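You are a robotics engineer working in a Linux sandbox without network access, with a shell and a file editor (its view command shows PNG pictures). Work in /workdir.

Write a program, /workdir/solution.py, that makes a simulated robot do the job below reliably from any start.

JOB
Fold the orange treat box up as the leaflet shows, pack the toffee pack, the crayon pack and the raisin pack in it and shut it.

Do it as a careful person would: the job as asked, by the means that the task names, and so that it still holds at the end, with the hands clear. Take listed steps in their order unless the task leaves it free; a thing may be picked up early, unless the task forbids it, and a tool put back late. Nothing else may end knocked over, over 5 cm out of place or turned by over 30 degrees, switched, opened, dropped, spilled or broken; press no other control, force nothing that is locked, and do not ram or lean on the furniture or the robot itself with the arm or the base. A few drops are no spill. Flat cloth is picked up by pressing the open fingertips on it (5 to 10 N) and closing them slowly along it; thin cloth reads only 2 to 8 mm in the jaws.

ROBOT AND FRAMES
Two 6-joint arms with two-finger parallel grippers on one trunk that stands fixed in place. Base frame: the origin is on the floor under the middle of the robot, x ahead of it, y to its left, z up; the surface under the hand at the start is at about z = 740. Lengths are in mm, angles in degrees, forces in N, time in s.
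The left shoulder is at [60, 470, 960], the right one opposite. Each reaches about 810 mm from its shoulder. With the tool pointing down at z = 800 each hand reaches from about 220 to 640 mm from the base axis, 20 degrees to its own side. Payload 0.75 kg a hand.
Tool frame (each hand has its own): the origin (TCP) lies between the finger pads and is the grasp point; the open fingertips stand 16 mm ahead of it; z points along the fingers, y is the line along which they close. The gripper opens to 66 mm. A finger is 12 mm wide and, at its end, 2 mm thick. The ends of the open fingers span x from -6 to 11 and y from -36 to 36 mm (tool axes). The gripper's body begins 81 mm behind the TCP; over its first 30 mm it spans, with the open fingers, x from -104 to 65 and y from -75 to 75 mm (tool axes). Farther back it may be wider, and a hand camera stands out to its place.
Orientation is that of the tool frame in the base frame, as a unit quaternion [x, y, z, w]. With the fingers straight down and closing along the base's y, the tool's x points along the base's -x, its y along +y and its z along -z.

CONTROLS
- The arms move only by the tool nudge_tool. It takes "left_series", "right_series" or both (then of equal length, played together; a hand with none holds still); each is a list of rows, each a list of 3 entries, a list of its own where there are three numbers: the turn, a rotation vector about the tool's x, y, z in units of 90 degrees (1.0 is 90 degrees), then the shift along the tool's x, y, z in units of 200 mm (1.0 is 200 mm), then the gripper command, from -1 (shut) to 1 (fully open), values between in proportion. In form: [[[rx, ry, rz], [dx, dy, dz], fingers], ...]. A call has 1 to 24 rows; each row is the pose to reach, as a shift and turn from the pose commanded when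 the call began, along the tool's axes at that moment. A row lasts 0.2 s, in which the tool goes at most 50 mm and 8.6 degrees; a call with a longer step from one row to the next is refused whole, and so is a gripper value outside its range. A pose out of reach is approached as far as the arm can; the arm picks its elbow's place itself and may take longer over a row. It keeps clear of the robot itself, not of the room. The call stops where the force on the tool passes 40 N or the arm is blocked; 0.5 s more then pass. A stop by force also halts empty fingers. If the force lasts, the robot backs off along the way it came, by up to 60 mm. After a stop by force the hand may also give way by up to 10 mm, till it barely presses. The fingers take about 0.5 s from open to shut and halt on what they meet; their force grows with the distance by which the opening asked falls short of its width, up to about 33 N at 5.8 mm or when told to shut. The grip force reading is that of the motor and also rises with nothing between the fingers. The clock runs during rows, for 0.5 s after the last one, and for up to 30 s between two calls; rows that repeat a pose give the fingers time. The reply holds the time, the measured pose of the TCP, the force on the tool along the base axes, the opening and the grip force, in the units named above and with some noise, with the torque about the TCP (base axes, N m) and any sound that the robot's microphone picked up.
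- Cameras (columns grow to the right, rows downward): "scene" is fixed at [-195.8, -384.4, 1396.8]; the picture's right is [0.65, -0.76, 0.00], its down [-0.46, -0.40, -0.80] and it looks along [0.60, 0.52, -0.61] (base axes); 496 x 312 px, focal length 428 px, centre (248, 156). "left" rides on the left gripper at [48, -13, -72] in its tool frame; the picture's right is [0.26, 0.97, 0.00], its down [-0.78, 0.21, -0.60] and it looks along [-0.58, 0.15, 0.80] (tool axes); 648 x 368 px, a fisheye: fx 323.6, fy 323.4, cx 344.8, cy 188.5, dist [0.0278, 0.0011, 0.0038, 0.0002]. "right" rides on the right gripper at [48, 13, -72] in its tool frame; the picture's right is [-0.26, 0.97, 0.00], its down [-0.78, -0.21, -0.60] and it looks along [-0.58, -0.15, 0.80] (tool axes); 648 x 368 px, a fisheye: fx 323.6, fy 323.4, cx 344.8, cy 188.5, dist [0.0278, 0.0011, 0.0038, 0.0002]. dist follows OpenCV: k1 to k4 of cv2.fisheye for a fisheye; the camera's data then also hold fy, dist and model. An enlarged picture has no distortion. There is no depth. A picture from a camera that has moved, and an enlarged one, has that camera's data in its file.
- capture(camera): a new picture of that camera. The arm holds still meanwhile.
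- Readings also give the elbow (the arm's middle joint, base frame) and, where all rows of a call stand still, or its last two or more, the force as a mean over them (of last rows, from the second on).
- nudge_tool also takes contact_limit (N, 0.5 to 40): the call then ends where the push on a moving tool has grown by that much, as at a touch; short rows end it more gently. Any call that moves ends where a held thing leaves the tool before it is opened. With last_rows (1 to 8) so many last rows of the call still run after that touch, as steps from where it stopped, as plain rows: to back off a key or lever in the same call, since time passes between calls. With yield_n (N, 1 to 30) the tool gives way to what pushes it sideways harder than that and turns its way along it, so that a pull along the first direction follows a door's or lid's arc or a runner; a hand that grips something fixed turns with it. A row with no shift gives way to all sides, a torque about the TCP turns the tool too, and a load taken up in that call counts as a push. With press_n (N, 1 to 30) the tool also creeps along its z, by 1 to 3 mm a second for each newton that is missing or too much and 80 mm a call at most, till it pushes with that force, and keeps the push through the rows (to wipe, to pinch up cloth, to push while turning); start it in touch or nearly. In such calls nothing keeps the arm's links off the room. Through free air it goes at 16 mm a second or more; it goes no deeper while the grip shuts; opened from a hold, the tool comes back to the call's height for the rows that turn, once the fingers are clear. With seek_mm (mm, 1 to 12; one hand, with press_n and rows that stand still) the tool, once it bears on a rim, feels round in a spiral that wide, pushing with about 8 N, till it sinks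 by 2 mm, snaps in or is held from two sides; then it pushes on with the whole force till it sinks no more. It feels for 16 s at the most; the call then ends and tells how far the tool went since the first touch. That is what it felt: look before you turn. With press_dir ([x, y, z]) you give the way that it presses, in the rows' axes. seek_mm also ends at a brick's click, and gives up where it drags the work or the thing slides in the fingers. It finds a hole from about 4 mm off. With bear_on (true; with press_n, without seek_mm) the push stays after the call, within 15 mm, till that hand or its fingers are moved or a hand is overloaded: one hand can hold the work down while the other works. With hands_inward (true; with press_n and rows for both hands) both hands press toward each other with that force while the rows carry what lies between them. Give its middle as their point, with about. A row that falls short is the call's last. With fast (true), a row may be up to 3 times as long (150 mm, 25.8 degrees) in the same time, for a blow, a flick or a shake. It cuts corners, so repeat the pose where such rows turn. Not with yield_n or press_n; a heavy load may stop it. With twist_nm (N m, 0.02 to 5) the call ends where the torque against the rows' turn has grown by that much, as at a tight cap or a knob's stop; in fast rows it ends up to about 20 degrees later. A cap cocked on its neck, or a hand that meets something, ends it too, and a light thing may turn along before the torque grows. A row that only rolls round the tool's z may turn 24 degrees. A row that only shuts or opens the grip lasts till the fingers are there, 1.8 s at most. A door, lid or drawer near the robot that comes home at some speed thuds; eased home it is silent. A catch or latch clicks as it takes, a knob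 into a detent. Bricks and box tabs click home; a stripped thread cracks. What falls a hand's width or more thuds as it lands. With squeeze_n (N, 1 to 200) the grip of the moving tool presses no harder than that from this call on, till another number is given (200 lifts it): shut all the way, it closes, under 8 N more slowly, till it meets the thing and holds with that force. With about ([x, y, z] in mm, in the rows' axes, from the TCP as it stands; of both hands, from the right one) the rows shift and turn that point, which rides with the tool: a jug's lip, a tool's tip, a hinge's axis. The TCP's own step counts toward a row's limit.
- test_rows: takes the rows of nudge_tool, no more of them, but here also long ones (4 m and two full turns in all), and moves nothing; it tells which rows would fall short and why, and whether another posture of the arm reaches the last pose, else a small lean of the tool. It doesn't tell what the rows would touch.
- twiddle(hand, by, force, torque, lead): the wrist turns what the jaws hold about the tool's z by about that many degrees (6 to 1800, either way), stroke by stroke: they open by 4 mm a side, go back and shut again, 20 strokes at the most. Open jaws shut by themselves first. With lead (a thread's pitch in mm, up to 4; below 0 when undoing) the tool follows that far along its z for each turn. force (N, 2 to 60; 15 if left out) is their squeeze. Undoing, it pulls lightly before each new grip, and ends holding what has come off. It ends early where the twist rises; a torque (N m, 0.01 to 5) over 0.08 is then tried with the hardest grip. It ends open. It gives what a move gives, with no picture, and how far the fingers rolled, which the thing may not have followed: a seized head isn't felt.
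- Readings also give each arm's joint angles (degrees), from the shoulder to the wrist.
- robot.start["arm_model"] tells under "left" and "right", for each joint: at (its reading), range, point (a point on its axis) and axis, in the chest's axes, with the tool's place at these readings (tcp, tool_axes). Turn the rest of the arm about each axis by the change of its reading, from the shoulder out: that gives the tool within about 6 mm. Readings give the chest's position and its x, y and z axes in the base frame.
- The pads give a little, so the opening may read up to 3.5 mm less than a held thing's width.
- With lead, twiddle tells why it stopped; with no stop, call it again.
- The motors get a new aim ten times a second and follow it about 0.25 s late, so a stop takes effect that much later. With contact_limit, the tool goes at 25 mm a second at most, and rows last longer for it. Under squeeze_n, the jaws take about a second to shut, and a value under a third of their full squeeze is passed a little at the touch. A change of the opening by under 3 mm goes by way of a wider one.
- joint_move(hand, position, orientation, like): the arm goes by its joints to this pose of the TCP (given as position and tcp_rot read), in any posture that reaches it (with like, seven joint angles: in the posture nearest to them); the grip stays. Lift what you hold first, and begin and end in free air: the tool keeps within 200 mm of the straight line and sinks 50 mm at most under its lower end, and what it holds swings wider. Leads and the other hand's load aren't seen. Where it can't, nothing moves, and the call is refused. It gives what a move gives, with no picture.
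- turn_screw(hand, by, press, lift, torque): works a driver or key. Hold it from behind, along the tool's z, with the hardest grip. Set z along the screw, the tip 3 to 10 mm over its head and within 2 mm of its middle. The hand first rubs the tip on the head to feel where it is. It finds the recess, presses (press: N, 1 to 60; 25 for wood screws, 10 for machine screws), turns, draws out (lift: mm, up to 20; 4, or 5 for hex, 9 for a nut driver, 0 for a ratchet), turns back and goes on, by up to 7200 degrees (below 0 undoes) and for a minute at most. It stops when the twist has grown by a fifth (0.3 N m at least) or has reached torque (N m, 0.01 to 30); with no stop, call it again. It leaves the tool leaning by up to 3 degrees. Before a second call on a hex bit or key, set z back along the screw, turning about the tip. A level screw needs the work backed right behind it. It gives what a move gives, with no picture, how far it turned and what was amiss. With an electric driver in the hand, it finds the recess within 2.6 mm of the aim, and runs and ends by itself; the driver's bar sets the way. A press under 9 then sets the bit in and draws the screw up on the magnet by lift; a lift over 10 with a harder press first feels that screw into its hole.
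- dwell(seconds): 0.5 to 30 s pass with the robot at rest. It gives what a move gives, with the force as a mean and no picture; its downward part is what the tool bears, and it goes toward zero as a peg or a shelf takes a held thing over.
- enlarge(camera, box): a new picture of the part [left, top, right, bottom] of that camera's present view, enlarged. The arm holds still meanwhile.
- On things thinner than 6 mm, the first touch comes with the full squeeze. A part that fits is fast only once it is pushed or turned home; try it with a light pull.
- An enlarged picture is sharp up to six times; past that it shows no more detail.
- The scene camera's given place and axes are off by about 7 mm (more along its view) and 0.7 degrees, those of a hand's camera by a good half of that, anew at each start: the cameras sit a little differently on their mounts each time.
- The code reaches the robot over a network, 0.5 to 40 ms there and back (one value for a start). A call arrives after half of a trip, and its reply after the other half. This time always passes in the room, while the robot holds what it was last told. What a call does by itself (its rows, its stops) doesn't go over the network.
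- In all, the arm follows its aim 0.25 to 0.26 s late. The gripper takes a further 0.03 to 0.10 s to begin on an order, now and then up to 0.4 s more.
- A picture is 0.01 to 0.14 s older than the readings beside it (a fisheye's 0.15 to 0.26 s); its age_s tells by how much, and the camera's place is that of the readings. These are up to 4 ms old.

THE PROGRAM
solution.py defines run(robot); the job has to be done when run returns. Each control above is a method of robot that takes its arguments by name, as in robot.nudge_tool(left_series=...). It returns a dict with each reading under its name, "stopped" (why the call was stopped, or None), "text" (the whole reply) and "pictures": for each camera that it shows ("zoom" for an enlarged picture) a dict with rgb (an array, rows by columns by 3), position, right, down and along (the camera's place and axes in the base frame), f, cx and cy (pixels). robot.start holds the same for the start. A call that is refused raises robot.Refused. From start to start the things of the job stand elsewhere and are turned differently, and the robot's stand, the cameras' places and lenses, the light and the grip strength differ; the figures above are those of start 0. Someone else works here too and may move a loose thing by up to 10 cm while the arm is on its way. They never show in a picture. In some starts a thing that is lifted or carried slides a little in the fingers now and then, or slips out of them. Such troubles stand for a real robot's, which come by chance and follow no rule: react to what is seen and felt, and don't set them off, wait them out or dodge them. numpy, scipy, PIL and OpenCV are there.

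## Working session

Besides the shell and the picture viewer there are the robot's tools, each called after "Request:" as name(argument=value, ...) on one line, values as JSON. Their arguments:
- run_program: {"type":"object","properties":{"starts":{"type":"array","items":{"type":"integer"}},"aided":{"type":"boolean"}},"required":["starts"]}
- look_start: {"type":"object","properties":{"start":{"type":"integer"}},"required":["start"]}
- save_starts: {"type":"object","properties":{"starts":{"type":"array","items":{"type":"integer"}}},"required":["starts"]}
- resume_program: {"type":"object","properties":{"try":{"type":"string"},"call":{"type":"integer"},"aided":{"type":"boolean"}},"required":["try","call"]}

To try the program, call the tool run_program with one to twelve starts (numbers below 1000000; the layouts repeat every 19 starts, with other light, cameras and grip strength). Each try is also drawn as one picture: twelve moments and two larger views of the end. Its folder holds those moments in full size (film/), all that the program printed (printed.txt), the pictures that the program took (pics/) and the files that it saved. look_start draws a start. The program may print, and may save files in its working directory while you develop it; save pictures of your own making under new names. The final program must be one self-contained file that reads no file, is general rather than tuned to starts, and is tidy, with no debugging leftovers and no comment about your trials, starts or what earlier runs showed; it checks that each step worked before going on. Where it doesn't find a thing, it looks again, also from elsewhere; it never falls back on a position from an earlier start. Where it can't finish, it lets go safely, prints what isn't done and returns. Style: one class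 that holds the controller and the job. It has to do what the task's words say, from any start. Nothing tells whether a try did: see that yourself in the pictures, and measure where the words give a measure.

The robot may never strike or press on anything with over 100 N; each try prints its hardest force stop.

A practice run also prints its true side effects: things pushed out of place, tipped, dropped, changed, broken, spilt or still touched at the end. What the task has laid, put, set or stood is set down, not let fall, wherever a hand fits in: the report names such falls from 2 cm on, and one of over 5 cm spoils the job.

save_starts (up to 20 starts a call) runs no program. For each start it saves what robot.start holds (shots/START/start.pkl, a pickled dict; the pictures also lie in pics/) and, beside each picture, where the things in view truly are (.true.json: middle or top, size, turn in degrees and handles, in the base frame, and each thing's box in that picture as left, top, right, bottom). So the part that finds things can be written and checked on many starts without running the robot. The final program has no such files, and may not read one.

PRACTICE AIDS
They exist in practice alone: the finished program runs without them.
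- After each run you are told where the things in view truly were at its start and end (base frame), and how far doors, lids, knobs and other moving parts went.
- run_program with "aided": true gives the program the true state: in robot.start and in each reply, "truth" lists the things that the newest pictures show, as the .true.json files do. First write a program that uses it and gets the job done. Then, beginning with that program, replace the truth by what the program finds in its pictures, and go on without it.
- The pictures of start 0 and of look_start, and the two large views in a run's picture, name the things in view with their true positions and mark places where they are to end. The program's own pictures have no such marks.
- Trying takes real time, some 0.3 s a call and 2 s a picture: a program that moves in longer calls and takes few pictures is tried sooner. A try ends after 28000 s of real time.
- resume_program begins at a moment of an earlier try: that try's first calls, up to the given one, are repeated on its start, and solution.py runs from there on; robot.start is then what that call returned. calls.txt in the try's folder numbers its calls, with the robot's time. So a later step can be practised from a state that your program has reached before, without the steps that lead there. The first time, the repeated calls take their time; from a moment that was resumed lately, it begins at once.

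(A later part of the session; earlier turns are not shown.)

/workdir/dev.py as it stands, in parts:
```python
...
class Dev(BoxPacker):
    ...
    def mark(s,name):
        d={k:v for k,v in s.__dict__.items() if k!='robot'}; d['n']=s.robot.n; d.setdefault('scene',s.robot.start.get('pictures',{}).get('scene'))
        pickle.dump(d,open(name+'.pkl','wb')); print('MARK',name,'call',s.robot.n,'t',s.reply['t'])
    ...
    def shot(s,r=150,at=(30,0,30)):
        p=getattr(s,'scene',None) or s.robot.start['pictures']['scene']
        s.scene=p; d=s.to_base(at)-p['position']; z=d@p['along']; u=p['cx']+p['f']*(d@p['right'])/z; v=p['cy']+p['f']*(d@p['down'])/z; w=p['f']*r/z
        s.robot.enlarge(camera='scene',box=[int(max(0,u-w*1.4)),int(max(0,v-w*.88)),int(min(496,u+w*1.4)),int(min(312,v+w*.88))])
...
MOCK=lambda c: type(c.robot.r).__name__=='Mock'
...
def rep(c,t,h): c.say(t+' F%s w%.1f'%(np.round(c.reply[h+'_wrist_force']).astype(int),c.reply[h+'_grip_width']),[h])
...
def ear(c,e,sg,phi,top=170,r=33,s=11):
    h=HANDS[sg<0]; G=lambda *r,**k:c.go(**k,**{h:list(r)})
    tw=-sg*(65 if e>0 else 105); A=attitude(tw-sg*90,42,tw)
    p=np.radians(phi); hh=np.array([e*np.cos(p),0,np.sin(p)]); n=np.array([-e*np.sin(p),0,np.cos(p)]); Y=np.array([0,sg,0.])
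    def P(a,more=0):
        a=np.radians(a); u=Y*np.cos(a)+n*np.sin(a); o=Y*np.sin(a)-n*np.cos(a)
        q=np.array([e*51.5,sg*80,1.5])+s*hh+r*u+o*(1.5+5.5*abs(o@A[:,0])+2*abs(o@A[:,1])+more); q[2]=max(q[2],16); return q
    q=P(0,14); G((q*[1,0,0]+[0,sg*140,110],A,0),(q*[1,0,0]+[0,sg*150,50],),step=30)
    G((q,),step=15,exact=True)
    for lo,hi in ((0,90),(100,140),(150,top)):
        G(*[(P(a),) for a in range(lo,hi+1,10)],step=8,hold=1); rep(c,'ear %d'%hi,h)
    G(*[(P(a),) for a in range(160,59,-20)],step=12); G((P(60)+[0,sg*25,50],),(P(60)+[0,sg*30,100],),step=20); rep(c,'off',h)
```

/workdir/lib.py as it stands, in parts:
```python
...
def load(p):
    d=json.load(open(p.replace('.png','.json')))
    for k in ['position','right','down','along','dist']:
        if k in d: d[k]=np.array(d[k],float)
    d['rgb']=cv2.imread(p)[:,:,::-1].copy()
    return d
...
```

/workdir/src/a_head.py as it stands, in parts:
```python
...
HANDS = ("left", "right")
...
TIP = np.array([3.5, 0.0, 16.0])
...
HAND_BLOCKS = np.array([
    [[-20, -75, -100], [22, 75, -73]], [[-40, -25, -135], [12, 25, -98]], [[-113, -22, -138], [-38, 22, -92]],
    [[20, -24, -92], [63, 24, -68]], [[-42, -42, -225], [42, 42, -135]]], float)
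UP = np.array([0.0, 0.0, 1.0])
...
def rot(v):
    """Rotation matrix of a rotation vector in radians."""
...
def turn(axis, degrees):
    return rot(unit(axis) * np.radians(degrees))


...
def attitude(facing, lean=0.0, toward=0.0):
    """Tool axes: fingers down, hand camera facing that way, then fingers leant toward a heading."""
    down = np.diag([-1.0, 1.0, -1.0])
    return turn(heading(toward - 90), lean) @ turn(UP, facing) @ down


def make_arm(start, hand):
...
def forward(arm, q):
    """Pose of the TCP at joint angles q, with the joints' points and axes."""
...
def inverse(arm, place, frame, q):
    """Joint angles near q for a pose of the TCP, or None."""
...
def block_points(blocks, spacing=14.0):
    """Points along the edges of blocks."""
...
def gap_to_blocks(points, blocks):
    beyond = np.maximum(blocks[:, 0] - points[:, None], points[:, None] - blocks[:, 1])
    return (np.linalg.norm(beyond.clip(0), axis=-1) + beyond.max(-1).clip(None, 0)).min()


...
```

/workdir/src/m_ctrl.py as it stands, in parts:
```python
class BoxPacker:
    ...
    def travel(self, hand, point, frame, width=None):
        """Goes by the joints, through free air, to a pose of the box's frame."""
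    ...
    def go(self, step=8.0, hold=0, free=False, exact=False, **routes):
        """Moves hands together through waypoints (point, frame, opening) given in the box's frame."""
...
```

```bash
cd /workdir
cat > src/b_box.py <<'E'
# The box's own frame: origin under the middle of its floor, x toward the lid, y to the left, z up.
CARD = 3.0


def both_sides(half):
    return half + [(x, -y) for x, y in half[::-1]]


def box_panels():
    """Each panel of the flat blank: its parent, a point of its crease, the way out from there, its outline."""
    panels = {
        "floor": (None, (0, 0), (1, 0), both_sides([(-51.5, 83.2), (51.5, 83.2)])),
        "front": ("floor", (-51.5, 0), (-1, 0),
                  both_sides([(-89.5, 0.5), (-91, 5.5), (-95, 9.3), (-100, 10.7), (-100, 81.7), (-51.5, 81.7)])),
        "back": ("floor", (51.5, 0), (1, 0), both_sides([(51.5, 81.7), (100.5, 81.7)])),
        "lid": ("back", (100.5, 0), (1, 0), both_sides([(100.5, 73), (200.6, 73)])),
        "tuck": ("lid", (200.6, 0), (1, 0),
                 both_sides([(200.6, 68.2), (221, 68.2), (229, 67.5), (236, 63), (241, 56), (242.7, 46)]))}
    ear = [(98.5, 80), (96.5, 104), (81, 128.3), (57.5, 128.3), (54, 124.5), (54, 80)]
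    for side, sign in zip(HANDS, (1, -1)):
        for name, parent, crease, outline in (
                ("back ear", "back", 80, ear), ("front ear", "front", 80, [(-x, y) for x, y in ear]),
                ("outer", "floor", 83.2, [(-52.7, 83.2), (-52.7, 132.2), (52.7, 132.2), (52.7, 83.2)]),
                ("top", side + " outer", 132.2, [(-52.7, 132.2), (-52.7, 134), (-48.7, 134), (-48.7, 139),
                                                 (48.7, 139), (48.7, 134), (52.7, 134), (52.7, 132.2)]),
                ("inner", side + " top", 139, [(-48.7, 139), (-45.8, 187.5), (-9.7, 187.5), (-8, 190.5),
                                               (8, 190.5), (9.7, 187.5), (45.8, 187.5), (48.7, 139)]),
                ("wing", "lid", 72, [(102.5, 72), (104, 79), (109, 86), (118, 95), (130, 104), (145, 112.6),
                                     (179, 112.6), (194, 73.5), (194, 72)])):
            panels[side + " " + name] = (parent, (0, sign * crease), (0, sign), [(x, sign * y) for x, y in outline])
    return {name: SimpleNamespace(parent=parent, crease=np.r_[crease, CARD / 2], axis=np.cross(np.r_[out, 0.0], UP),
                                  outline=np.array(outline, float))
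            for name, (parent, crease, out, outline) in panels.items()}


PANELS = box_panels()


def folded(angles):
    """For each panel, the turn and the shift that take points of the flat blank to where these folds put them."""
    places = {None: (np.eye(3), np.zeros(3))}
    for name, panel in PANELS.items():
        frame, shift = places[panel.parent]
        step = rot(panel.axis * np.radians(angles.get(name, 0.0)))
        places[name] = frame @ step, shift + frame @ (panel.crease - step @ panel.crease)
    return places


def on_panel(angles, name, point):
    """Where a point of the flat blank is, on a panel folded by these angles."""
    frame, shift = folded(angles)[name]
    return frame @ np.asarray(point, float) + shift


E
cat > des.py <<'E'
import pickle,numpy as np
exec(open('/workdir/src/a_head.py').read()+open('/workdir/src/b_box.py').read())
np.set_printoptions(precision=0,suppress=True,linewidth=200)
def _pts(o):
    lo,hi=o.min(0),o.max(0); G=np.stack(np.meshgrid(np.arange(lo[0],hi[0],4),np.arange(lo[1],hi[1],4)),-1).reshape(-1,2)
    G=G[[cv2.pointPolygonTest(o.astype(np.float32),(float(x),float(y)),False)>0 for x,y in G]]
    E=np.concatenate([a+(b-a)*np.linspace(0,1,2+int(np.linalg.norm(b-a)/2))[:,None] for a,b in zip(o,np.roll(o,-1,0))])
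    P=np.r_[G,E]; return np.c_[P,np.full(len(P),1.5)]
PTS={k:_pts(p.outline) for k,p in PANELS.items()}
def finger_sd(P,w):
    x,y,z=P[:,0],np.abs(P[:,1])-w/2,16-P[:,2]
    d=np.stack([-z,z-89,np.maximum((-1.7-z*.364-x)*.94,-27-x),np.maximum((x-8.7-z*.26)*.97,x-28),(np.maximum(z-25,0)*.09-y) if w>1 else -99+0*y,np.maximum((y-2-z*.416)*.923,y-27)],1)
    return d.max(1)
def gaps(tip,A,w,ang,skip=()):
    F=folded(ang); o=np.array(tip,float)-A@TIP; out={'f':(99,''),'b':(99,'')}
    for k,P in PTS.items():
        if k in skip: continue
        Q=(P@F[k][0].T+F[k][1]-o)@A; d=finger_sd(Q,w); i=d.argmin()
        out['f']=min(out['f'],(d[i]-1.5,k+'@%d'%(16-Q[i,2])))
        bs=[gap_to_blocks(Q,HAND_BLOCKS[j:j+1]) for j in range(5)]
        out['b']=min(out['b'],(min(bs)-1.5,k+':'+['rail','mot','d405','cam','wrist'][int(np.argmin(bs))]))
    return out
S=pickle.load(open('/workdir/shots/5/start.pkl','rb')); AR={h:make_arm(S,h) for h in HANDS}
def ikq(h,tip,R,flip=False):
    a=AR[h]
    for q4,q6 in ((0,0),(1.4,0),(-1.4,0),(0,2),(0,-2),(1.4,2),(1.4,-2),(-1.4,2),(-1.4,-2)):
        q=inverse(a,tip-R@TIP,R,np.array([a.rest[0],.6,1.6,q4,-1 if flip else 1.,q6]))
        if q is not None:
            q=(q+np.pi)%(2*np.pi)-np.pi
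            if (q[4]>0)!=flip: return q
def room(h,tip,A,org=(370,108),th=0):
    B=turn(UP,th); t=B@np.array(tip,float)+[*org,740]; R=B@A; q=ikq(h,t,R)
    if q is None: return None
    p,r,J,_=forward(AR[h],q); P=block_points(HAND_BLOCKS)@r.T+p; F=J[4]+np.linspace(0,1,8)[:,None]*(J[2]-J[4])
    return np.degrees(q),P[:,2].min()-740,np.maximum(P[:,0]-160,P[:,2]-830).min(),min(np.maximum(430-P[:,1],P[:,2]-885).min(),np.maximum(430-F[:,1],F[:,2]-885).min()-35)
def line(tag,h,tip,A,w,ang,skip=(),**k):
    g=gaps(tip,A,w,ang,skip); r=room(h,tip,A,**k)
    print(tag,np.array(tip,float),'w%.0f'%w,'f %.0f %s | b %.0f %s |'%(*g['f'],*g['b']),'UNREACH' if r is None else 'q%s t%.0f p%.0f k%.0f'%r)
E
cat > /tmp/d1.py <<'E'
exec(open('/workdir/des.py').read())
def earpt(e,sg,phi,a,A,r=33,s=11,more=0):
    p=np.radians(phi); hh=np.array([e*np.cos(p),0,np.sin(p)]); n=np.array([-e*np.sin(p),0,np.cos(p)]); Y=np.array([0,sg,0.])
    a=np.radians(a); u=Y*np.cos(a)+n*np.sin(a); o=Y*np.sin(a)-n*np.cos(a)
    q=np.array([e*51.5,sg*80,1.5])+s*hh+r*u+o*(1.5+5.5*abs(o@A[:,0])+2*abs(o@A[:,1])+more); q[2]=max(q[2],16); return q
for h,sg,atts in (('left',1,[(-155,42,-65),(0,35,-45)]),('right',-1,[(0,30,45),(20,35,20),(120,25,30),(100,35,10)])):
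  for att in atts:
    print(h,att); A=attitude(*att)
    for a in (0,45,90,130,160):
        line(' %d'%a,h,earpt(1,sg,75,a,A),A,0,{'front':78,'back':75,h+' back ear':a,h+' front ear':80})
E
python3 /tmp/d1.py
```

```text
left (-155, 42, -65)
 0 [ 61. 113.  16.] w0 f -8 left back ear@15 | b 15 left wing:rail | q[ 21.  30. 125. 106.  29. 127.] t32 p115 k22
 45 [ 37. 109.  17.] w0 f -6 left back ear@20 | b 33 left wing:rail | q[ 24.  29. 129. 113.  29. 121.] t33 p91 k23
 90 [22. 85. 21.] w0 f 0 left back ear@2 | b 34 left inner:rail | q[ 29.  28. 130. 119.  27. 120.] t37 p76 k46
 130 [27. 62. 19.] w0 f -0 left back ear@0 | b 13 left wing:cam | q[ 32.  29. 126. 119.  25. 122.] t35 p81 k69
 160 [38. 51. 16.] w0 f 1 left back ear@-1 | b -0 left wing:cam | q[ 33.  31. 123. 117.  24. 125.] t32 p92 k80
left (0, 35, -45)
 0 [ 60. 113.  16.] w0 f -7 left back ear@12 | b 34 left wing:d405 | q[ 29.  27. 125. 126.  11. -94.] t51 p134 k70
 45 [ 36. 108.  17.] w0 f -9 left back ear@21 | b 38 left wing:d405 | q[  32.   25.  129.  141.   11. -107.] t52 p113 k74
 90 [22. 84. 21.] w0 f -0 left back ear@10 | b 27 front:cam | q[  37.   25.  129.  153.    9. -114.] t56 p102 k96
 130 [27. 63. 19.] w0 f 0 left back ear@-1 | b 16 front:cam | q[  40.   27.  125.  156.    7. -115.] t54 p106 k111
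 160 [38. 51. 16.] w0 f 0 left back ear@-1 | b 8 left front ear:cam | q[  40.   29.  121.  151.    6. -110.] t51 p115 k121
right (0, 30, 45)
 0 [  60. -113.   16.] w0 f -7 right back ear@15 | b 26 right wing:d405 | q[ 53.  45.  83. -10.  22.  61.] t59 p146 k395
 45 [  36. -108.   17.] w0 f -10 right back ear@24 | b 30 right wing:d405 | q[ 55.  43.  87. -14.  21.  67.] t60 p125 k390
 90 [ 22. -84.  21.] w0 f -1 right back ear@12 | b 28 right wing:d405 | q[ 58.  45.  83. -16.  24.  71.] t64 p114 k366
 130 [ 27. -63.  20.] w0 f 1 right back ear@0 | b 18 lid:d405 | q[ 59.  48.  76. -15.  27.  71.] t63 p118 k345
 160 [ 38. -51.  16.] w0 f 0 right back ear@-1 | b 5 lid:d405 | q[ 59.  51.  70. -13.  30.  69.] t60 p127 k333
right (20, 35, 20)
 0 [  60. -113.   16.] w0 f -5 right back ear@10 | b 17 tuck:d405 | q[ 59.  47.  81. -45.  31.  74.] t51 p101 k375
 45 [  35. -107.   17.] w0 f -9 right back ear@23 | b 28 right front ear:rail | q[ 62.  46.  84. -47.  32.  78.] t52 p85 k369
 90 [ 22. -85.  21.] w0 f -5 right back ear@21 | b 16 front:cam | q[ 64.  48.  79. -44.  35.  77.] t55 p79 k347
 130 [ 26. -63.  20.] w0 f 0 right back ear@-1 | b 7 front:cam | q[ 65.  51.  72. -41.  38.  73.] t54 p83 k326
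 160 [ 39. -51.  16.] w0 f -0 right back ear@-1 | b 1 front:cam | q[ 64.  55.  65. -38.  40.  70.] t51 p89 k313
right (120, 25, 30)
 0 [  60. -113.   16.] w0 f -6 right back ear@8 | b -3 right wing:rail | q[ 56.  48.  76. -19.  35. -51.] t65 p127 k347
 45 [  37. -108.   17.] w0 f -13 right back ear@24 | b 12 right wing:rail | q[ 58.  46.  79. -21.  34. -47.] t66 p112 k342
 90 [ 22. -87.  21.] w0 f -4 right back ear@21 | b 26 right wing:rail | q[ 61.  48.  75. -21.  37. -45.] t70 p101 k321
 130 [ 27. -63.  19.] w0 f 0 right back ear@2 | b 22 lid:rail | q[ 62.  52.  66. -19.  42. -46.] t68 p105 k297
 160 [ 40. -50.  16.] w0 f 0 right back ear@0 | b 8 lid:rail | q[ 61.  56.  59. -18.  45. -48.] t65 p115 k284
right (100, 35, 10)
 0 [  58. -113.   16.] w0 f -5 right back ear@4 | b 16 right wing:rail | q[ 61.  50.  76. -45.  40.  -7.] t46 p97 k328
 45 [  36. -108.   17.] w0 f -9 right back ear@17 | b 20 front:rail | q[ 64.  49.  78. -46.  40.  -4.] t47 p83 k323
 90 [ 22. -87.  21.] w0 f -6 right back ear@22 | b 17 front:rail | q[ 66.  50.  74. -44.  44.  -5.] t51 p76 k302
 130 [ 26. -63.  20.] w0 f 0 right back ear@5 | b 12 front:rail | q[ 67.  55.  65. -41.  47.  -9.] t50 p80 k278
 160 [ 40. -50.  16.] w0 f 1 right back ear@0 | b -0 front:rail | q[ 66.  59.  57. -38.  50. -12.] t46 p87 k265
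```

```bash
cd /workdir && cat >> des.py <<'E'
def earpt(e,sg,phi,a,A,r=33,s=11,more=0):
    p=np.radians(phi); hh=np.array([e*np.cos(p),0,np.sin(p)]); n=np.array([-e*np.sin(p),0,np.cos(p)]); Y=np.array([0,sg,0.])
    a=np.radians(a); u=Y*np.cos(a)+n*np.sin(a); o=Y*np.sin(a)-n*np.cos(a)
    q=np.array([e*51.5,sg*80,1.5])+s*hh+r*u+o*(1.5+5.5*abs(o@A[:,0])+2*abs(o@A[:,1])+more); q[2]=max(q[2],16); return q
def margin(h,tip,A,w,ang,skip=(),fing=None,org=(370,108)):
    r=room(h,tip,A,org=org)
    if r is None: return -99
    q,t,p,k=r; m=min(abs(q[4])-6,t-5,p-20,k+8,(170-abs(q[5]))*.7,(170-abs(q[3]))*.7,(68-q[1])*2,122-q[4])
    if m<0: return m
    g=gaps(tip,A,w,ang,skip); m=min(m,g['b'][0])
    if fing is not None: m=min(m,(g['f'][0]+fing)*5)
    return m
def search(f,lo,hi,n=400,seed=0,top=3):
    rg=np.random.default_rng(seed); lo,hi=np.array(lo,float),np.array(hi,float); R=[]
    def ev(x):
        m=99; bar=max([r[0] for r in R],default=-99)-12
        for v in f(x):
            m=min(m,v)
            if m<bar: break
        return m
    for k in range(n): x=rg.uniform(lo,hi); R.append((ev(x),tuple(x)))
    R.sort(reverse=True); out=[]
    for m,x in R:
        if all(np.abs((np.array(x)-o[1])/(hi-lo+1e-9)).max()>.15 for o in out): out.append([m,np.array(x)])
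        if len(out)==top: break
    for o in out:
        for k in range(60):
            x=np.clip(o[1]+rg.normal(size=len(lo))*(hi-lo)*.04*(1-k/70),lo,hi); m=99
            for v in f(x):
                m=min(m,v)
                if m<o[0]: break
            if m>o[0]: o[:]=m,x
        print('  ',o[1],'%.0f'%o[0])
E
cat > /tmp/d2.py <<'E'
import sys
exec(open('/workdir/des.py').read())
h=sys.argv[1]; sg=1 if h=='left' else -1
for e,nm in ((1,'back'),(-1,'front')):
    def f(x):
        A=attitude(*x)
        for a in (150,0,90):
            yield margin(h,earpt(e,sg,75,a,A),A,0,{'front':78,'back':76,h+' back ear':a if e>0 else 0,h+' front ear':80 if e>0 else a},fing=4.5 if a>100 else None)
    print(h,nm); search(f,(-180,10,-180),(180,55,180),n=900)
E
(OMP_NUM_THREADS=1 python3 /tmp/d2.py left > /tmp/l.txt & OMP_NUM_THREADS=1 python3 /tmp/d2.py right > /tmp/r.txt; wait); cat /tmp/l.txt /tmp/r.txt
```

```text
left back
   [178.  44. -56.] 17
   [ 28.  45. -66.] 18
   [175.  35.  -0.] 18
left front
   [ 167.   41. -104.] 24
   [  40.   21. -101.] 22
   [114.  40. -93.] 21
right back
   [-21.  28.  32.] 15
   [158.  29.  32.] 19
   [-11.  48.  78.] 14
right front
   [148.  29.  96.] 22
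   [-38.  21.  94.] 22
   [115.  43.  96.] 22
```

```bash
cd /workdir && cat > /tmp/d3.py <<'E'
exec(open('/workdir/des.py').read())
for h,sg in (('left',1),('right',-1)):
  for att in ((0,30,0),(0,35,0),(180,25,0),(180,35,0)):
    print(h,att); A=attitude(*att)
    for a1,a2,w,r,side in ((0,0,60,51,1),(90,0,60,42,1),(90,90,0,33,0),(90,135,32,33,-1),(90,180,10,33,-1)):
        ang={'front':78,'back':80,h+' back ear':85,h+' front ear':85,h+' outer':a1,h+' top':a2/2,h+' inner':a2/2}
        p=on_panel(ang,h+' inner',(0,sg*(139+r),0)); p[2]=max(p[2],2); p[1]-=sg*side*w/2
        line(' %d %d'%(a1,a2),h,p,A,w,ang,skip=[h+' inner',h+' outer',h+' top'])
E
python3 /tmp/d3.py
```

```text
left (0, 30, 0)
 0 0 [  0. 160.   2.] w60 f 19 left front ear@56 | b 20 front:rail | q[ 45.  24. 134. -92.  21. 132.] t45 p75 k87
 90 0 [ 0. 55. 99.] w60 f 43 left front ear@-44 | b 71 tuck:d405 | q[ 56.  17. 115. -42.  38.  88.] t142 p104 k179
 90 90 [ 0. 45. 57.] w0 f 25 left front ear@13 | b 41 tuck:d405 | q[ 57.  24. 114. -48.  34.  96.] t100 p95 k170
 90 135 [ 0. 69. 31.] w32 f -1 left front ear@13 | b 34 tuck:d405 | q[ 55.  26. 119. -57.  29. 104.] t74 p86 k158
 90 180 [ 0. 80. 17.] w10 f -1 left front ear@23 | b 24 front:cam | q[ 54.  27. 121. -62.  27. 109.] t60 p82 k152
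left (0, 35, 0)
 0 0 [  0. 160.   2.] w60 f 19 left front ear@56 | b 15 front:rail | q[  47.   25.  136. -105.   26.  148.] t37 p62 k87
 90 0 [ 0. 55. 99.] w60 f 45 left front ear@-42 | b 81 tuck:d405 | q[ 58.  17. 117. -53.  38.  99.] t134 p99 k180
 90 90 [ 0. 45. 57.] w0 f 24 left front ear@17 | b 54 front:cam | q[ 59.  25. 116. -59.  35. 108.] t91 p84 k172
 90 135 [ 0. 69. 31.] w32 f -1 left front ear@13 | b 32 front:cam | q[ 57.  27. 121. -69.  31. 118.] t66 p74 k160
 90 180 [ 0. 80. 17.] w10 f -1 left front ear@24 | b 21 front:cam | q[ 56.  28. 123. -75.  29. 124.] t52 p70 k155
left (180, 25, 0)
 0 0 [  0. 160.   2.] w60 f 19 left front ear@55 | b 23 front:rail | q[ 43.  24. 133. -75.  17. -66.] t51 p39 k87
 90 0 [ 0. 55. 99.] w60 f 45 left front ear@-46 | b 66 tuck:cam | q[  55.   18.  113.  -33.   39. -101.] t148 p59 k179
 90 90 [ 0. 45. 57.] w0 f 26 left front ear@10 | b 58 lid:cam | q[ 56.  24. 113. -38.  35. -94.] t105 p47 k169
 90 135 [ 0. 69. 31.] w32 f -1 left front ear@13 | b 51 front:rail | q[ 54.  26. 117. -45.  29. -88.] t79 p39 k156
 90 180 [ 0. 80. 17.] w10 f -1 left front ear@23 | b 38 front:rail | q[ 53.  27. 119. -49.  26. -84.] t66 p39 k150
left (180, 35, 0)
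 0 0 [  0. 160.   2.] w60 f 19 left front ear@56 | b 14 front:rail | q[  48.   26.  137. -107.   26.  -29.] t24 p26 k87
 90 0 [ 0. 55. 99.] w60 f 48 left front ear@-42 | b 84 tuck:cam | q[ 59.  18. 118. -54.  38. -79.] t121 p46 k181
 90 90 [ 0. 45. 57.] w0 f 23 left front ear@18 | b 66 front:rail | q[ 60.  25. 117. -61.  35. -70.] t78 p26 k173
 90 135 [ 0. 69. 31.] w32 f -1 left front ear@13 | b 41 front:rail | q[ 58.  27. 122. -71.  31. -60.] t52 p26 k161
 90 180 [ 0. 80. 17.] w10 f -1 left front ear@24 | b 28 front:rail | q[ 57.  28. 124. -77.  30. -53.] t39 p26 k156
right (0, 30, 0)
 0 0 [   0. -160.    2.] w60 f 19 right front ear@56 | b 20 front:rail | q[ 64.  43.  91. -43.  41.  96.] t45 p75 k407
 90 0 [  0. -55.  99.] w60 f 43 right front ear@-44 | b 71 tuck:d405 | q[ 69.  51.  53. -30.  67.  78.] t142 p104 k302
 90 90 [  0. -45.  57.] w0 f 25 right front ear@13 | b 41 tuck:d405 | q[ 69.  57.  50. -31.  65.  80.] t100 p95 k292
 90 135 [  0. -69.  31.] w32 f -1 right front ear@13 | b 34 tuck:d405 | q[ 68.  54.  61. -33.  57.  85.] t74 p86 k316
 90 180 [  0. -80.  17.] w10 f -1 right front ear@2 | b 24 front:cam | q[ 68.  53.  66. -35.  54.  87.] t60 p82 k327
right (0, 35, 0)
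 0 0 [   0. -160.    2.] w60 f 19 right front ear@56 | b 15 front:rail | q[ 66.  44.  92. -53.  41. 106.] t37 p62 k407
 90 0 [  0. -55.  99.] w60 f 45 right front ear@-42 | b 81 tuck:d405 | q[ 70.  50.  56. -37.  65.  84.] t134 p99 k302
 90 90 [  0. -45.  57.] w0 f 24 right front ear@17 | b 54 front:cam | q[ 70.  56.  53. -37.  63.  86.] t91 p84 k292
 90 135 [  0. -69.  31.] w32 f -1 right front ear@13 | b 32 front:cam | q[ 70.  54.  64. -40.  56.  91.] t66 p74 k316
 90 180 [  0. -80.  17.] w10 f -1 right front ear@4 | b 21 front:cam | q[ 69.  53.  68. -42.  53.  93.] t52 p70 k327
right (180, 25, 0)
 0 0 [   0. -160.    2.] w60 f 19 right front ear@55 | b 23 front:rail | q[ 63.  43.  89. -35.  41. -92.] t51 p39 k407
 90 0 [  0. -55.  99.] w60 f 45 right front ear@-46 | b 66 tuck:cam | q[  68.   52.   50.  -25.   69. -105.] t148 p59 k302
 90 90 [  0. -45.  57.] w0 f 26 right front ear@10 | b 58 lid:cam | q[  68.   58.   48.  -25.   67. -104.] t105 p47 k292
 90 135 [  0. -69.  31.] w32 f -1 right front ear@13 | b 51 front:rail | q[  67.   54.   59.  -27.   59. -100.] t79 p39 k316
 90 180 [  0. -80.  17.] w10 f -1 right front ear@8 | b 38 front:rail | q[ 67.  54.  64. -28.  55. -99.] t66 p39 k327
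right (180, 35, 0)
 0 0 [   0. -160.    2.] w60 f 19 right front ear@56 | b 14 front:rail | q[ 66.  44.  93. -53.  41. -73.] t24 p26 k407
 90 0 [  0. -55.  99.] w60 f 48 right front ear@-42 | b 84 tuck:cam | q[ 71.  50.  58. -37.  64. -95.] t121 p46 k302
 90 90 [  0. -45.  57.] w0 f 23 right front ear@18 | b 66 front:rail | q[ 71.  56.  54. -38.  62. -93.] t78 p26 k292
 90 135 [  0. -69.  31.] w32 f -1 right front ear@6 | b 41 front:rail | q[ 70.  54.  64. -41.  56. -88.] t52 p26 k316
 90 180 [  0. -80.  17.] w10 f -1 right front ear@17 | b 28 front:rail | q[ 70.  53.  69. -42.  53. -85.] t39 p26 k327
```

```bash
cd /workdir && python3 - <<'E'
s=open('dev.py').read()
s=s.replace("tw=-sg*(65 if e>0 else 105); A=attitude(tw-sg*90,42,tw)","A=attitude(*{(1,1):(178,44,-56),(-1,1):(167,41,-104),(1,-1):(-21,28,32),(-1,-1):(-38,24,94)}[e,sg])")
s=s.replace("""    q=P(0,14); G((q*[1,0,0]+[0,sg*140,110],A,0),(q*[1,0,0]+[0,sg*150,50],),step=30)
    G((q,),step=15,exact=True)
""","""    q=P(0,26); c.travel(h,(e*30,sg*155,110),A,0); G((q*[1,0,0]+[0,sg*160,50],),(q*[1,0,0]+[0,sg*145,20],),step=30,exact=True)
    G((q,),step=15)
""")
s+='''
def roll1(c,sg,edge=16):
    h=HANDS[sg<0]; G=lambda *r,**k:c.go(**k,**{h:list(r)}); A=attitude(0,30,0); Y=np.array([0,sg,0.]); w=60
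    def B(y,z): return (np.array([0,sg*(y-w/2),z]),A,w)
    c.travel(h,(0,sg*150,110),A,w)
    ze=1.5+51.5*np.sin(np.radians(edge)); G(B(200,50),B(200,max(ze-8,7)),step=20,exact=True)
    a0=np.degrees(np.arctan2(ze-1.5,106))
    def E(a,over): a=np.radians(a); return B(83.2+106*np.cos(a)-over,1.5+106*np.sin(a)-8)
    G(E(a0,0),E(a0,8),step=4,hold=1); rep(c,'touch',h)
    for lo,hi in ((12,30),(36,60),(66,90)):
        G(*[E(a,8-a/12) for a in range(lo,hi+1,6)],step=12,hold=1); rep(c,'lift %d'%hi,h)
def inner(sg,a1,a2,r,off=0):
    return on_panel({'left outer':a1,'left top':a2/2,'left inner':a2/2},'left inner',(0,139+r,-off))*[1,sg,1]
def roll2(c,sg):
    h=HANDS[sg<0]; G=lambda *r,**k:c.go(**k,**{h:list(r)}); Y=np.array([0,sg,0.]); w=60
    G(*[(inner(sg,90,a,np.interp(a,(0,90),(42,36)))-Y*(w/2+1)+UP*2.6*a/90,None,w) for a in range(10,91,10)],step=8,hold=1); rep(c,'over',h)
    p=inner(sg,90,90,36)+UP*2.6
    G(*[(p-Y*(v/2+1),None,v) for v in (45,30,15,0)],(p,None,0),step=8,hold=1); rep(c,'shut',h)
    def S(a,r=34,b=86):
        p=inner(sg,90,a,r)+UP*2.6; ya=p[1]*sg+(1 if a<150 else 0); return (np.array([0,sg*(ya+b)/2,p[2]]),None,b-ya)
    G(*[(p+Y*v/2,None,v) for v in (12,24,36,48)],step=8,hold=1); rep(c,'open',h)
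    for lo,hi in ((100,130),(140,160),(170,180)):
        G(*[S(a,b=np.interp(a,(90,120),(92,86))) for a in range(lo,hi+1,10)],step=6,hold=1); rep(c,'roll %d'%hi,h)
    G((S(180)[0],None,0),hold=3); rep(c,'squeezed',h)
    G((S(180)[0],None,40),hold=3); rep(c,'let go',h)
    G((S(180)[0]+[-40,0,70],),step=15); rep(c,'off',h)
'''
open('dev.py','w').write(s)
E
cat > ex/e18.py <<'E'
def run(robot):
    c=Dev(robot,state='/workdir/runs/033_start5/walls.pkl'); h='left'
    tb=(lambda:None) if MOCK(c) else c.true_box
    ear(c,-1,1,78,160); tb()
    ear(c,1,1,74,160); tb(); c.mark('lears')
    roll1(c,1); c.mark('up'); roll2(c,1); c.mark('rolled'); c.shot(110,(0,40,30))
E
./b ex/e18.py && python3 mock.py 5 2>&1| grep -v "^[0-9]" | tail
```

```text
MARK lears call 91 t 34.4
MARK up call 99 t 53.4
MARK rolled call 108 t 67.7
mock ok t=68 calls=37 pics=1
left [ 21.   3.  95. -82.  13.  63.] [ 64.  34. 140. 157.  48. 154.]
```

Request:
resume_program(try="033_start5", call=71, aided=true)

```text
start 5: the program ran to its end; ended at 202 s after 40 calls; force stops 0; side effects: treat box right roll is still touched; picture: runs/036_start5/film.png
truly, at the start (base frame, mm): orange treat box middle [399.0, 89.0, 741.0], turned -88.0 degrees; toffee pack middle [337.0, -168.0, 749.0], turned -99.0 degrees; orange treat box inside top [403.0, 89.0, 743.0], turned -88.0 degrees; crayon pack middle [540.0, -110.0, 748.0], turned -93.0 degrees; raisin pack middle [519.0, -186.0, 749.0], turned -90.0 degrees; orange treat box back wall middle [475.0, 91.0, 741.0], turned to -0.0 degrees (shut 90.0, open 0.0); orange treat box front wall middle [323.0, 86.0, 741.0], turned to 0.0 degrees (shut 90.0, open 0.0); orange treat box left outer wall middle [395.0, 197.0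, 741.0], turned to -0.0 degrees (shut 90.0, open 0.0); orange treat box left back ear middle [470.0, 193.0, 741.0], turned to 0.0 degrees (shut 90.0, open 0.0); orange treat box left front ear middle [321.0, 188.0, 741.0], turned to -0.0 degrees (shut 90.0, open 0.0); orange treat box left wall top middle [394.0, 224.0, 741.0], turned to -0.0 degrees (shut 90.0, open 0.0); orange treat box right outer wall middle [403.0, -19.0, 741.0], turned to -0.0 degrees (shut 90.0, open 0.0); orange treat box left inner wall middle [393.0, 251.0, 741.0], turned to 0.0 degrees (shut 90.0, open 0.0); orange treat box right back ear middle [477.0, -11.0, 741.0], turned to 0.0 degrees (shut 90.0, open 0.0); orange treat box right front ear middle [328.0, -16.0, 741.0], turned to -0.0 degrees (shut 90.0, open 0.0); orange treat box lid middle [549.0, 94.0, 741.0], turned to -0.0 degrees (shut 90.0, open 0.0)
truly, at the end (base frame, mm): orange treat box middle [387.0, 82.0, 742.0], turned -82.0 degrees; toffee pack middle [337.0, -168.0, 749.0], turned -99.0 degrees; orange treat box inside top [391.0, 83.0, 743.0], turned -82.0 degrees; crayon pack middle [540.0, -110.0, 748.0], turned -93.0 degrees; raisin pack middle [519.0, -186.0, 749.0], turned -90.0 degrees; orange treat box right wall top middle [405.0, -52.0, 741.0], turned to 0.3 degrees (shut 90.0, open 0.0); orange treat box right inner wall middle [409.0, -79.0, 742.0], turned to 1.9 degrees (shut 90.0, open 0.0); orange treat box right outer wall middle [402.0, -25.0, 742.0], turned to -1.3 degrees (shut 90.0, open 0.0); orange treat box right back ear middle [462.0, -10.0, 763.0], turned to -1.0 degrees (shut 90.0, open 0.0); orange treat box right front ear middle [343.0, -27.0, 765.0], turned to -5.6 degrees (shut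 90.0, open 0.0); orange treat box left front ear middle [340.0, 162.0, 769.0], turned to 75.6 degrees (shut 90.0, open 0.0); orange treat box left inner wall middle [368.0, 216.0, 797.0], turned to 34.7 degrees (shut 90.0, open 0.0); orange treat box left wall top middle [370.0, 207.0, 772.0], turned to 3.8 degrees (shut 90.0, open 0.0); orange treat box left outer wall middle [373.0, 185.0, 756.0], turned to 35.8 degrees (shut 90.0, open 0.0); orange treat box left back ear middle [416.0, 172.0, 772.0], turned to 78.3 degrees (shut 90.0, open 0.0); orange treat box front wall middle [331.0, 75.0, 766.0], turned to 78.1 degrees (shut 90.0, open 0.0)
truly, parts that move: orange treat box back wall turns from 90 (shut) to 0 (open) degrees: -0 at the start, -0 to 72.9 on the way, 65.5 at the end; orange treat box front wall turns from 90 (shut) to 0 (open) degrees: 0 at the start, 0 to 82.4 on the way, 78.1 at the end; orange treat box left outer wall turns from 90 (shut) to 0 (open) degrees: -0 at the start, -0 to 94.6 on the way, 35.8 at the end; orange treat box left back ear turns from 90 (shut) to 0 (open) degrees: 0 at the start, 0 to 160.5 on the way, 78.3 at the end; orange treat box left front ear turns from 90 (shut) to 0 (open) degrees: -0 at the start, -0 to 151.5 on the way, 75.6 at the end; orange treat box left wall top turns from 90 (shut) to 0 (open) degrees: -0 at the start, -0.1 to 18.7 on the way, 3.8 at the end; orange treat box right outer wall turns from 90 (shut) to 0 (open) degrees: -0 at the start, -1.3 to 2.5 on the way, -1.3 at the end; orange treat box left inner wall turns from 90 (shut) to 0 (open) degrees: 0 at the start, 0 to 69.3 on the way, 34.7 at the end
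 -0.3  0.7] box[0. 0. 2.] 0 t0 F=73 lfe=152 rfe=-6 li=16 B~73
82 off F[-1 -1 -2] w0.0 L[-27.9 133.4 118.2] e[1.1 1.4 0.7] box[0. 0. 2.] 0 t0 lfe=78 rfe=-6 li=16 B~73 F~72 LID~74
87 ear 90 F[-2  3  2] w0.0 L[24.7 86.1 19.6] e[ 1.9  2.4 -1.6] box[0. 0. 2.] 1 t0 lfe=78 rfe=-6 lbe=86 li=16 B~83 F~72 LID~84
88 ear 140 F[-3  2  2] w0.0 L[30.7 60.2 17.7] e[ 0.1  2.3 -1.3] box[0. 0. 2.] 1 t0 B=72 lfe=78 rfe=-6 lbe=141 F~72 LID~72
89 ear 160 F[-4  4  2] w0.0 L[37.5 52.3 15.5] e[-1.4  1.5 -1.1] box[0. 0. 2.] 1 t0 B=70 lfe=78 rfe=-6 lbe=160 F~72 LID~70
91 off F[ 0  0 -1] w0.0 L[ 30.5 132.9 120.8] e[0.6 1.4 1.6] box[-0. -1.  2.] 1 t0 lfe=78 rfe=-6 lbe=83 li=16 B~66 F~72 LID~66
MARK lears call 91 t 165.1
98 touch F[-5 10  6] w60.8 L[  1.3 157.6   6.2] e[ 1.3  7.3 -1.4] box[0. 0. 2.] -1 t0 lfe=78 rfe=-6 lbe=83 li=15 B~66 F~72
99 lift 30 F[-1  2 -1] w60.2 L[  1.1 140.9  45.1] e[ 1.1  1.4 -1.4] box[0. 0. 3.] -1 t1 lfe=78 rfe=-6 lbe=83 lo=9 lt=9 li=32 B~66 F~73 LID~66
100 lift 60 F[-2  5  1] w60.2 L[  1.  105.2  83.4] e[ 1.   2.  -1.9] box[0. 0. 7.] -1 t3 lfe=78 rfe=-6 lbe=83 lo=27 lt=14 li=42 B~65 F~72 LID~66
101 lift 90 F[-1  4  1] w60.2 L[ 1.2 55.3 97.6] e[ 1.2  2.6 -1.9] box[0. 0. 3.] -1 t1 lfe=82 rfe=-6 lbe=83 lo=71 lt=9 li=33 B~66 F~72 LID~66
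MARK up call 101 t 186.6
102 over F[-2  4  3] w60.2 L[ 3.2 12.  59.9] e[3.2 0.6 0.5] box[0. 0. 2.] -1 t0 F=72 B=66 lfe=105 rfe=-6 lo=95 lt=19 li=69
103 shut F[ 2 -4 -2] w0.0 L[ 0.  42.3 57.8] e[ 0.  -0.1 -1.7] box[0. 0. 2.] -1 t0 F=72 lfe=78 rfe=-6 lbe=83 lo=47 lt=4 li=35 B~66
104 open F[ 2 -5 -1] w48.0 L[-0.7 67.2 58.2] e[-0.7  0.8 -1.3] box[0. 0. 2.] -1 t0 F=72 lfe=78 rfe=-6 lbe=83 lo=47 lt=4 li=35 B~66
105 roll 130 F[0 1 2] w35.5 L[-0.3 70.1 34.3] e[-0.3  1.6 -0.9] box[0. 0. 2.] -1 t0 F=73 lfe=79 rfe=-6 lbe=83 lo=47 lt=4 li=35 B~66
106 roll 160 F[ 5 -1  6] w23.0 L[ 6.3 74.  28.2] e[ 6.3 -0.8  5.3] box[0. 0. 2.] -1 t0 F=82 lfe=81 rfe=-6 lbe=83 lo=47 lt=4 li=35 B~66
107 roll 180 F[ 4 -3  4] w11.2 L[ 6.4 78.2 27.4] e[ 6.4 -2.2  8.3] box[-1.  0.  2.] 0 t0 F=82 lfe=83 rfe=-6 lbe=82 lo=47 lt=4 li=35 B~66
108 squeezed F[ 6  0 12] w0.0 L[ 6.1 78.4 27.8] e[ 6.1 -2.1  8.7] box[-1.  0.  2.] 0 t0 F=82 lfe=91 rfe=-6 lbe=90 lo=47 lt=4 li=35 B~65
109 let go F[ 1 -1  2] w40.0 L[-0.6 81.4 18.2] e[-0.6  0.9 -0.9] box[-1.  0.  2.] 0 t0 F=78 lfe=76 rfe=-6 lbe=78 lo=30 lt=4 li=35 B~66
110 off F[ 2 -3 -2] w40.0 L[-39.2  80.6  87.4] e[ 0.8  0.2 -1.7] box[-1.  0.  2.] 0 t0 F=78 lfe=76 rfe=-6 lbe=78 lo=36 lt=4 li=35 B~66
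MARK rolled call 110 t 201.8
```

```bash
cd /workdir
cat >> dev.py <<'E'
def roll3(c,sg):
    h=HANDS[sg<0]; G=lambda *r,**k:c.go(**k,**{h:list(r)})
    def S(ya,z,yb=None):
        yb=ya+46 if yb is None else yb; return (np.array([0,sg*(ya+yb)/2,z+2.6]),None,yb-ya)
    G(S(70,110,130),S(150,110),step=15,hold=1); rep(c,'back',h)
    G(S(155,62),step=20); G(S(125,70),S(90,76),S(70,76),S(54,70,102),step=8,hold=1); rep(c,'up',h)
    G(S(46,58,100),S(44,42,98),step=6,hold=1); rep(c,'over',h)
    G(S(48,35,90),S(54,29,87),step=6,hold=1); rep(c,'roll',h)
    G(S(62,24,86),step=6,hold=1); rep(c,'roll',h)
    G(S(73,21,86),step=5,hold=1); rep(c,'roll',h)
    p=S(75,21,85)[0]
    G((p,None,0),hold=3); rep(c,'squeezed',h); c.mark('squeezed')
    G((p,None,40),hold=3); rep(c,'let go',h)
E
cat > ex/e19.py <<'E'
def run(robot):
    c=Dev(robot,state='/workdir/runs/036_start5/up.pkl'); h='left'
    roll3(c,1); c.shot(110,(0,40,30))
E
./b ex/e19.py && python3 mock.py 5 2>&1| grep -v "^[0-9]" | tail
```

```text
MARK squeezed call 109 t 14.2
mock ok t=16 calls=9 pics=1
left [ 51.   7. 106. -63.  29.  93.] [ 60.  32. 131. -46.  45. 108.]
```

Request:
resume_program(try="036_start5", call=101, aided=true)

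```text
start 5: the program ran to its end; ended at 203 s after 10 calls; force stops 0; side effects: treat box right roll is still touched; picture: runs/037_start5/film.png
truly, at the start (base frame, mm): orange treat box middle [399.0, 89.0, 741.0], turned -88.0 degrees; toffee pack middle [337.0, -168.0, 749.0], turned -99.0 degrees; orange treat box inside top [403.0, 89.0, 743.0], turned -88.0 degrees; crayon pack middle [540.0, -110.0, 748.0], turned -93.0 degrees; raisin pack middle [519.0, -186.0, 749.0], turned -90.0 degrees; orange treat box back wall middle [475.0, 91.0, 741.0], turned to -0.0 degrees (shut 90.0, open 0.0); orange treat box front wall middle [323.0, 86.0, 741.0], turned to 0.0 degrees (shut 90.0, open 0.0); orange treat box left outer wall middle [395.0, 197.0, 741.0], turned to -0.0 degrees (shut 90.0, open 0.0); orange treat box left back ear middle [470.0, 193.0, 741.0], turned to 0.0 degrees (shut 90.0, open 0.0); orange treat box left front ear middle [321.0, 188.0, 741.0], turned to -0.0 degrees (shut 90.0, open 0.0); orange treat box left wall top middle [394.0, 224.0, 741.0], turned to -0.0 degrees (shut 90.0, open 0.0); orange treat box right outer wall middle [403.0, -19.0, 741.0], turned to -0.0 degrees (shut 90.0, open 0.0); orange treat box left inner wall middle [393.0, 251.0, 741.0], turned to 0.0 degrees (shut 90.0, open 0.0); orange treat box right back ear middle [477.0, -11.0, 741.0], turned to 0.0 degrees (shut 90.0, open 0.0); orange treat box right front ear middle [328.0, -16.0, 741.0], turned to -0.0 degrees (shut 90.0, open 0.0); orange treat box lid middle [549.0, 94.0, 741.0], turned to -0.0 degrees (shut 90.0, open 0.0)
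truly, at the end (base frame, mm): orange treat box middle [385.0, 82.0, 742.0], turned -82.0 degrees; toffee pack middle [337.0, -168.0, 749.0], turned -99.0 degrees; orange treat box inside top [389.0, 83.0, 743.0], turned -82.0 degrees; crayon pack middle [540.0, -110.0, 748.0], turned -93.0 degrees; raisin pack middle [519.0, -186.0, 749.0], turned -90.0 degrees; orange treat box right wall top middle [405.0, -52.0, 741.0], turned to -0.3 degrees (shut 90.0, open 0.0); orange treat box right inner wall middle [409.0, -79.0, 742.0], turned to 1.9 degrees (shut 90.0, open 0.0); orange treat box left outer wall middle [370.0, 186.0, 752.0], turned to 26.3 degrees (shut 90.0, open 0.0); orange treat box left front ear middle [337.0, 164.0, 768.0], turned to 69.5 degrees (shut 90.0, open 0.0); orange treat box right outer wall middle [401.0, -25.0, 742.0], turned to -0.7 degrees (shut 90.0, open 0.0); orange treat box left back ear middle [415.0, 170.0, 772.0], turned to 82.8 degrees (shut 90.0, open 0.0); orange treat box left wall top middle [366.0, 211.0, 765.0], turned to 1.0 degrees (shut 90.0, open 0.0); orange treat box left inner wall middle [364.0, 230.0, 783.0], turned to 19.1 degrees (shut 90.0, open 0.0); orange treat box right back ear middle [462.0, -10.0, 763.0], turned to -1.0 degrees (shut 90.0, open 0.0); orange treat box right front ear middle [343.0, -27.0, 764.0], turned to -5.6 degrees (shut 90.0, open 0.0); orange treat box front wall middle [330.0, 74.0, 765.0], turned to 78.1 degrees (shut 90.0, open 0.0)
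truly, parts that move: orange treat box back wall turns from 90 (shut) to 0 (open) degrees: -0 at the start, -0 to 72.9 on the way, 70 at the end; orange treat box front wall turns from 90 (shut) to 0 (open) degrees: 0 at the start, 0 to 82.4 on the way, 78.1 at the end; orange treat box left outer wall turns from 90 (shut) to 0 (open) degrees: -0 at the start, -0 to 70.9 on the way, 26.3 at the end; orange treat box left back ear turns from 90 (shut) to 0 (open) degrees: 0 at the start, 0 to 160.5 on the way, 82.8 at the end; orange treat box left front ear turns from 90 (shut) to 0 (open) degrees: -0 at the start, -0 to 151.5 on the way, 69.5 at the end; orange treat box left wall top turns from 90 (shut) to 0 (open) degrees: -0 at the start, -0.1 to 14 on the way, 1 at the end; orange treat box right outer wall turns from 90 (shut) to 0 (open) degrees: -0 at the start, -0.9 to 2.5 on the way, -0.7 at the end; orange treat box left inner wall turns from 90 (shut) to 0 (open) degrees: 0 at the start, 0 to 41.6 on the way, 19.1 at the end
102 back F[ 2 -3 -1] w45.8 L[ -0.3 172.  114.2] e[-0.3 -1.   1.6] box[0. 0. 2.] -1 t0 lfe=78 rfe=-6 lo=32 li=19 B~66 F~72 LID~66
104 up F[-1  2  1] w47.7 L[-0.3 78.9 71.5] e[-0.3  0.9 -1.1] box[0. 0. 2.] -1 t0 lfe=78 rfe=-6 lbe=83 lo=31 li=19 B~66 F~72 LID~66
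105 over F[-2  2  1] w53.8 L[ 1.4 71.2 44.2] e[ 1.4  0.2 -0.4] box[0. 0. 2.] -1 t0 F=72 lfe=78 rfe=-6 lbe=83 lo=31 li=19 B~66
106 roll F[2 0 3] w32.6 L[ 1.4 69.6 33.1] e[ 1.4 -0.9  1.5] box[0. 0. 2.] -1 t0 F=74 lfe=78 rfe=-6 lbe=83 lo=31 li=19 B~66
107 roll F[ 4 -1  5] w24.0 L[ 4.6 73.9 29.9] e[ 4.6 -0.1  3.3] box[0. 0. 2.] -1 t0 F=78 lfe=78 rfe=-6 lbe=83 lo=31 li=19 B~66
108 roll F[ 4 -2  1] w13.1 L[ 3.7 79.5 27.2] e[3.7 0.  3.6] box[-2.  0.  2.] 0 t0 F=82 lfe=78 rfe=-6 lbe=79 lo=31 li=19 B~66
109 squeezed F[ 3  1 11] w0.0 L[ 3.4 79.8 27.9] e[ 3.4 -0.2  4.3] box[-2.  0.  2.] 0 t0 F=81 lfe=86 rfe=-6 lbe=88 lo=31 li=19 B~64
MARK squeezed call 109 t 201.7
110 let go F[ 0 -2  1] w40.0 L[-0.9 81.5 21.4] e[-0.9  1.5 -2.2] box[-3.  0.  2.] 0 t0 F=78 lfe=70 rfe=-6 lbe=83 lo=26 li=19 B~64
```

```bash
cd /workdir && python3 - <<'E'
s=open('dev.py').read()
s=s.replace("G(S(70,110,130),S(150,110),step=15,hold=1); rep(c,'back',h)","G(S(0,82,60),step=10); G(S(30,105,90),S(90,115),S(170,105),step=20,hold=1); rep(c,'back',h)")
s=s.replace("G(S(155,62),step=20); G(S(125,70),S(90,76),S(70,76),S(54,70,102),step=8,hold=1)","G(S(180,50),step=20); G(S(140,54),S(100,66),S(72,76),S(54,70,102),step=8,hold=1)")
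open('dev.py','w').write(s)
E
./b ex/e19.py && python3 mock.py 5 2>&1| grep -v "^[0-9]" | tail
```

```text
MARK squeezed call 110 t 16.3
mock ok t=18 calls=10 pics=1
left [ 49.   6.  99. -71.  26.  92.] [ 62.  32. 135. -45.  46. 113.]
```

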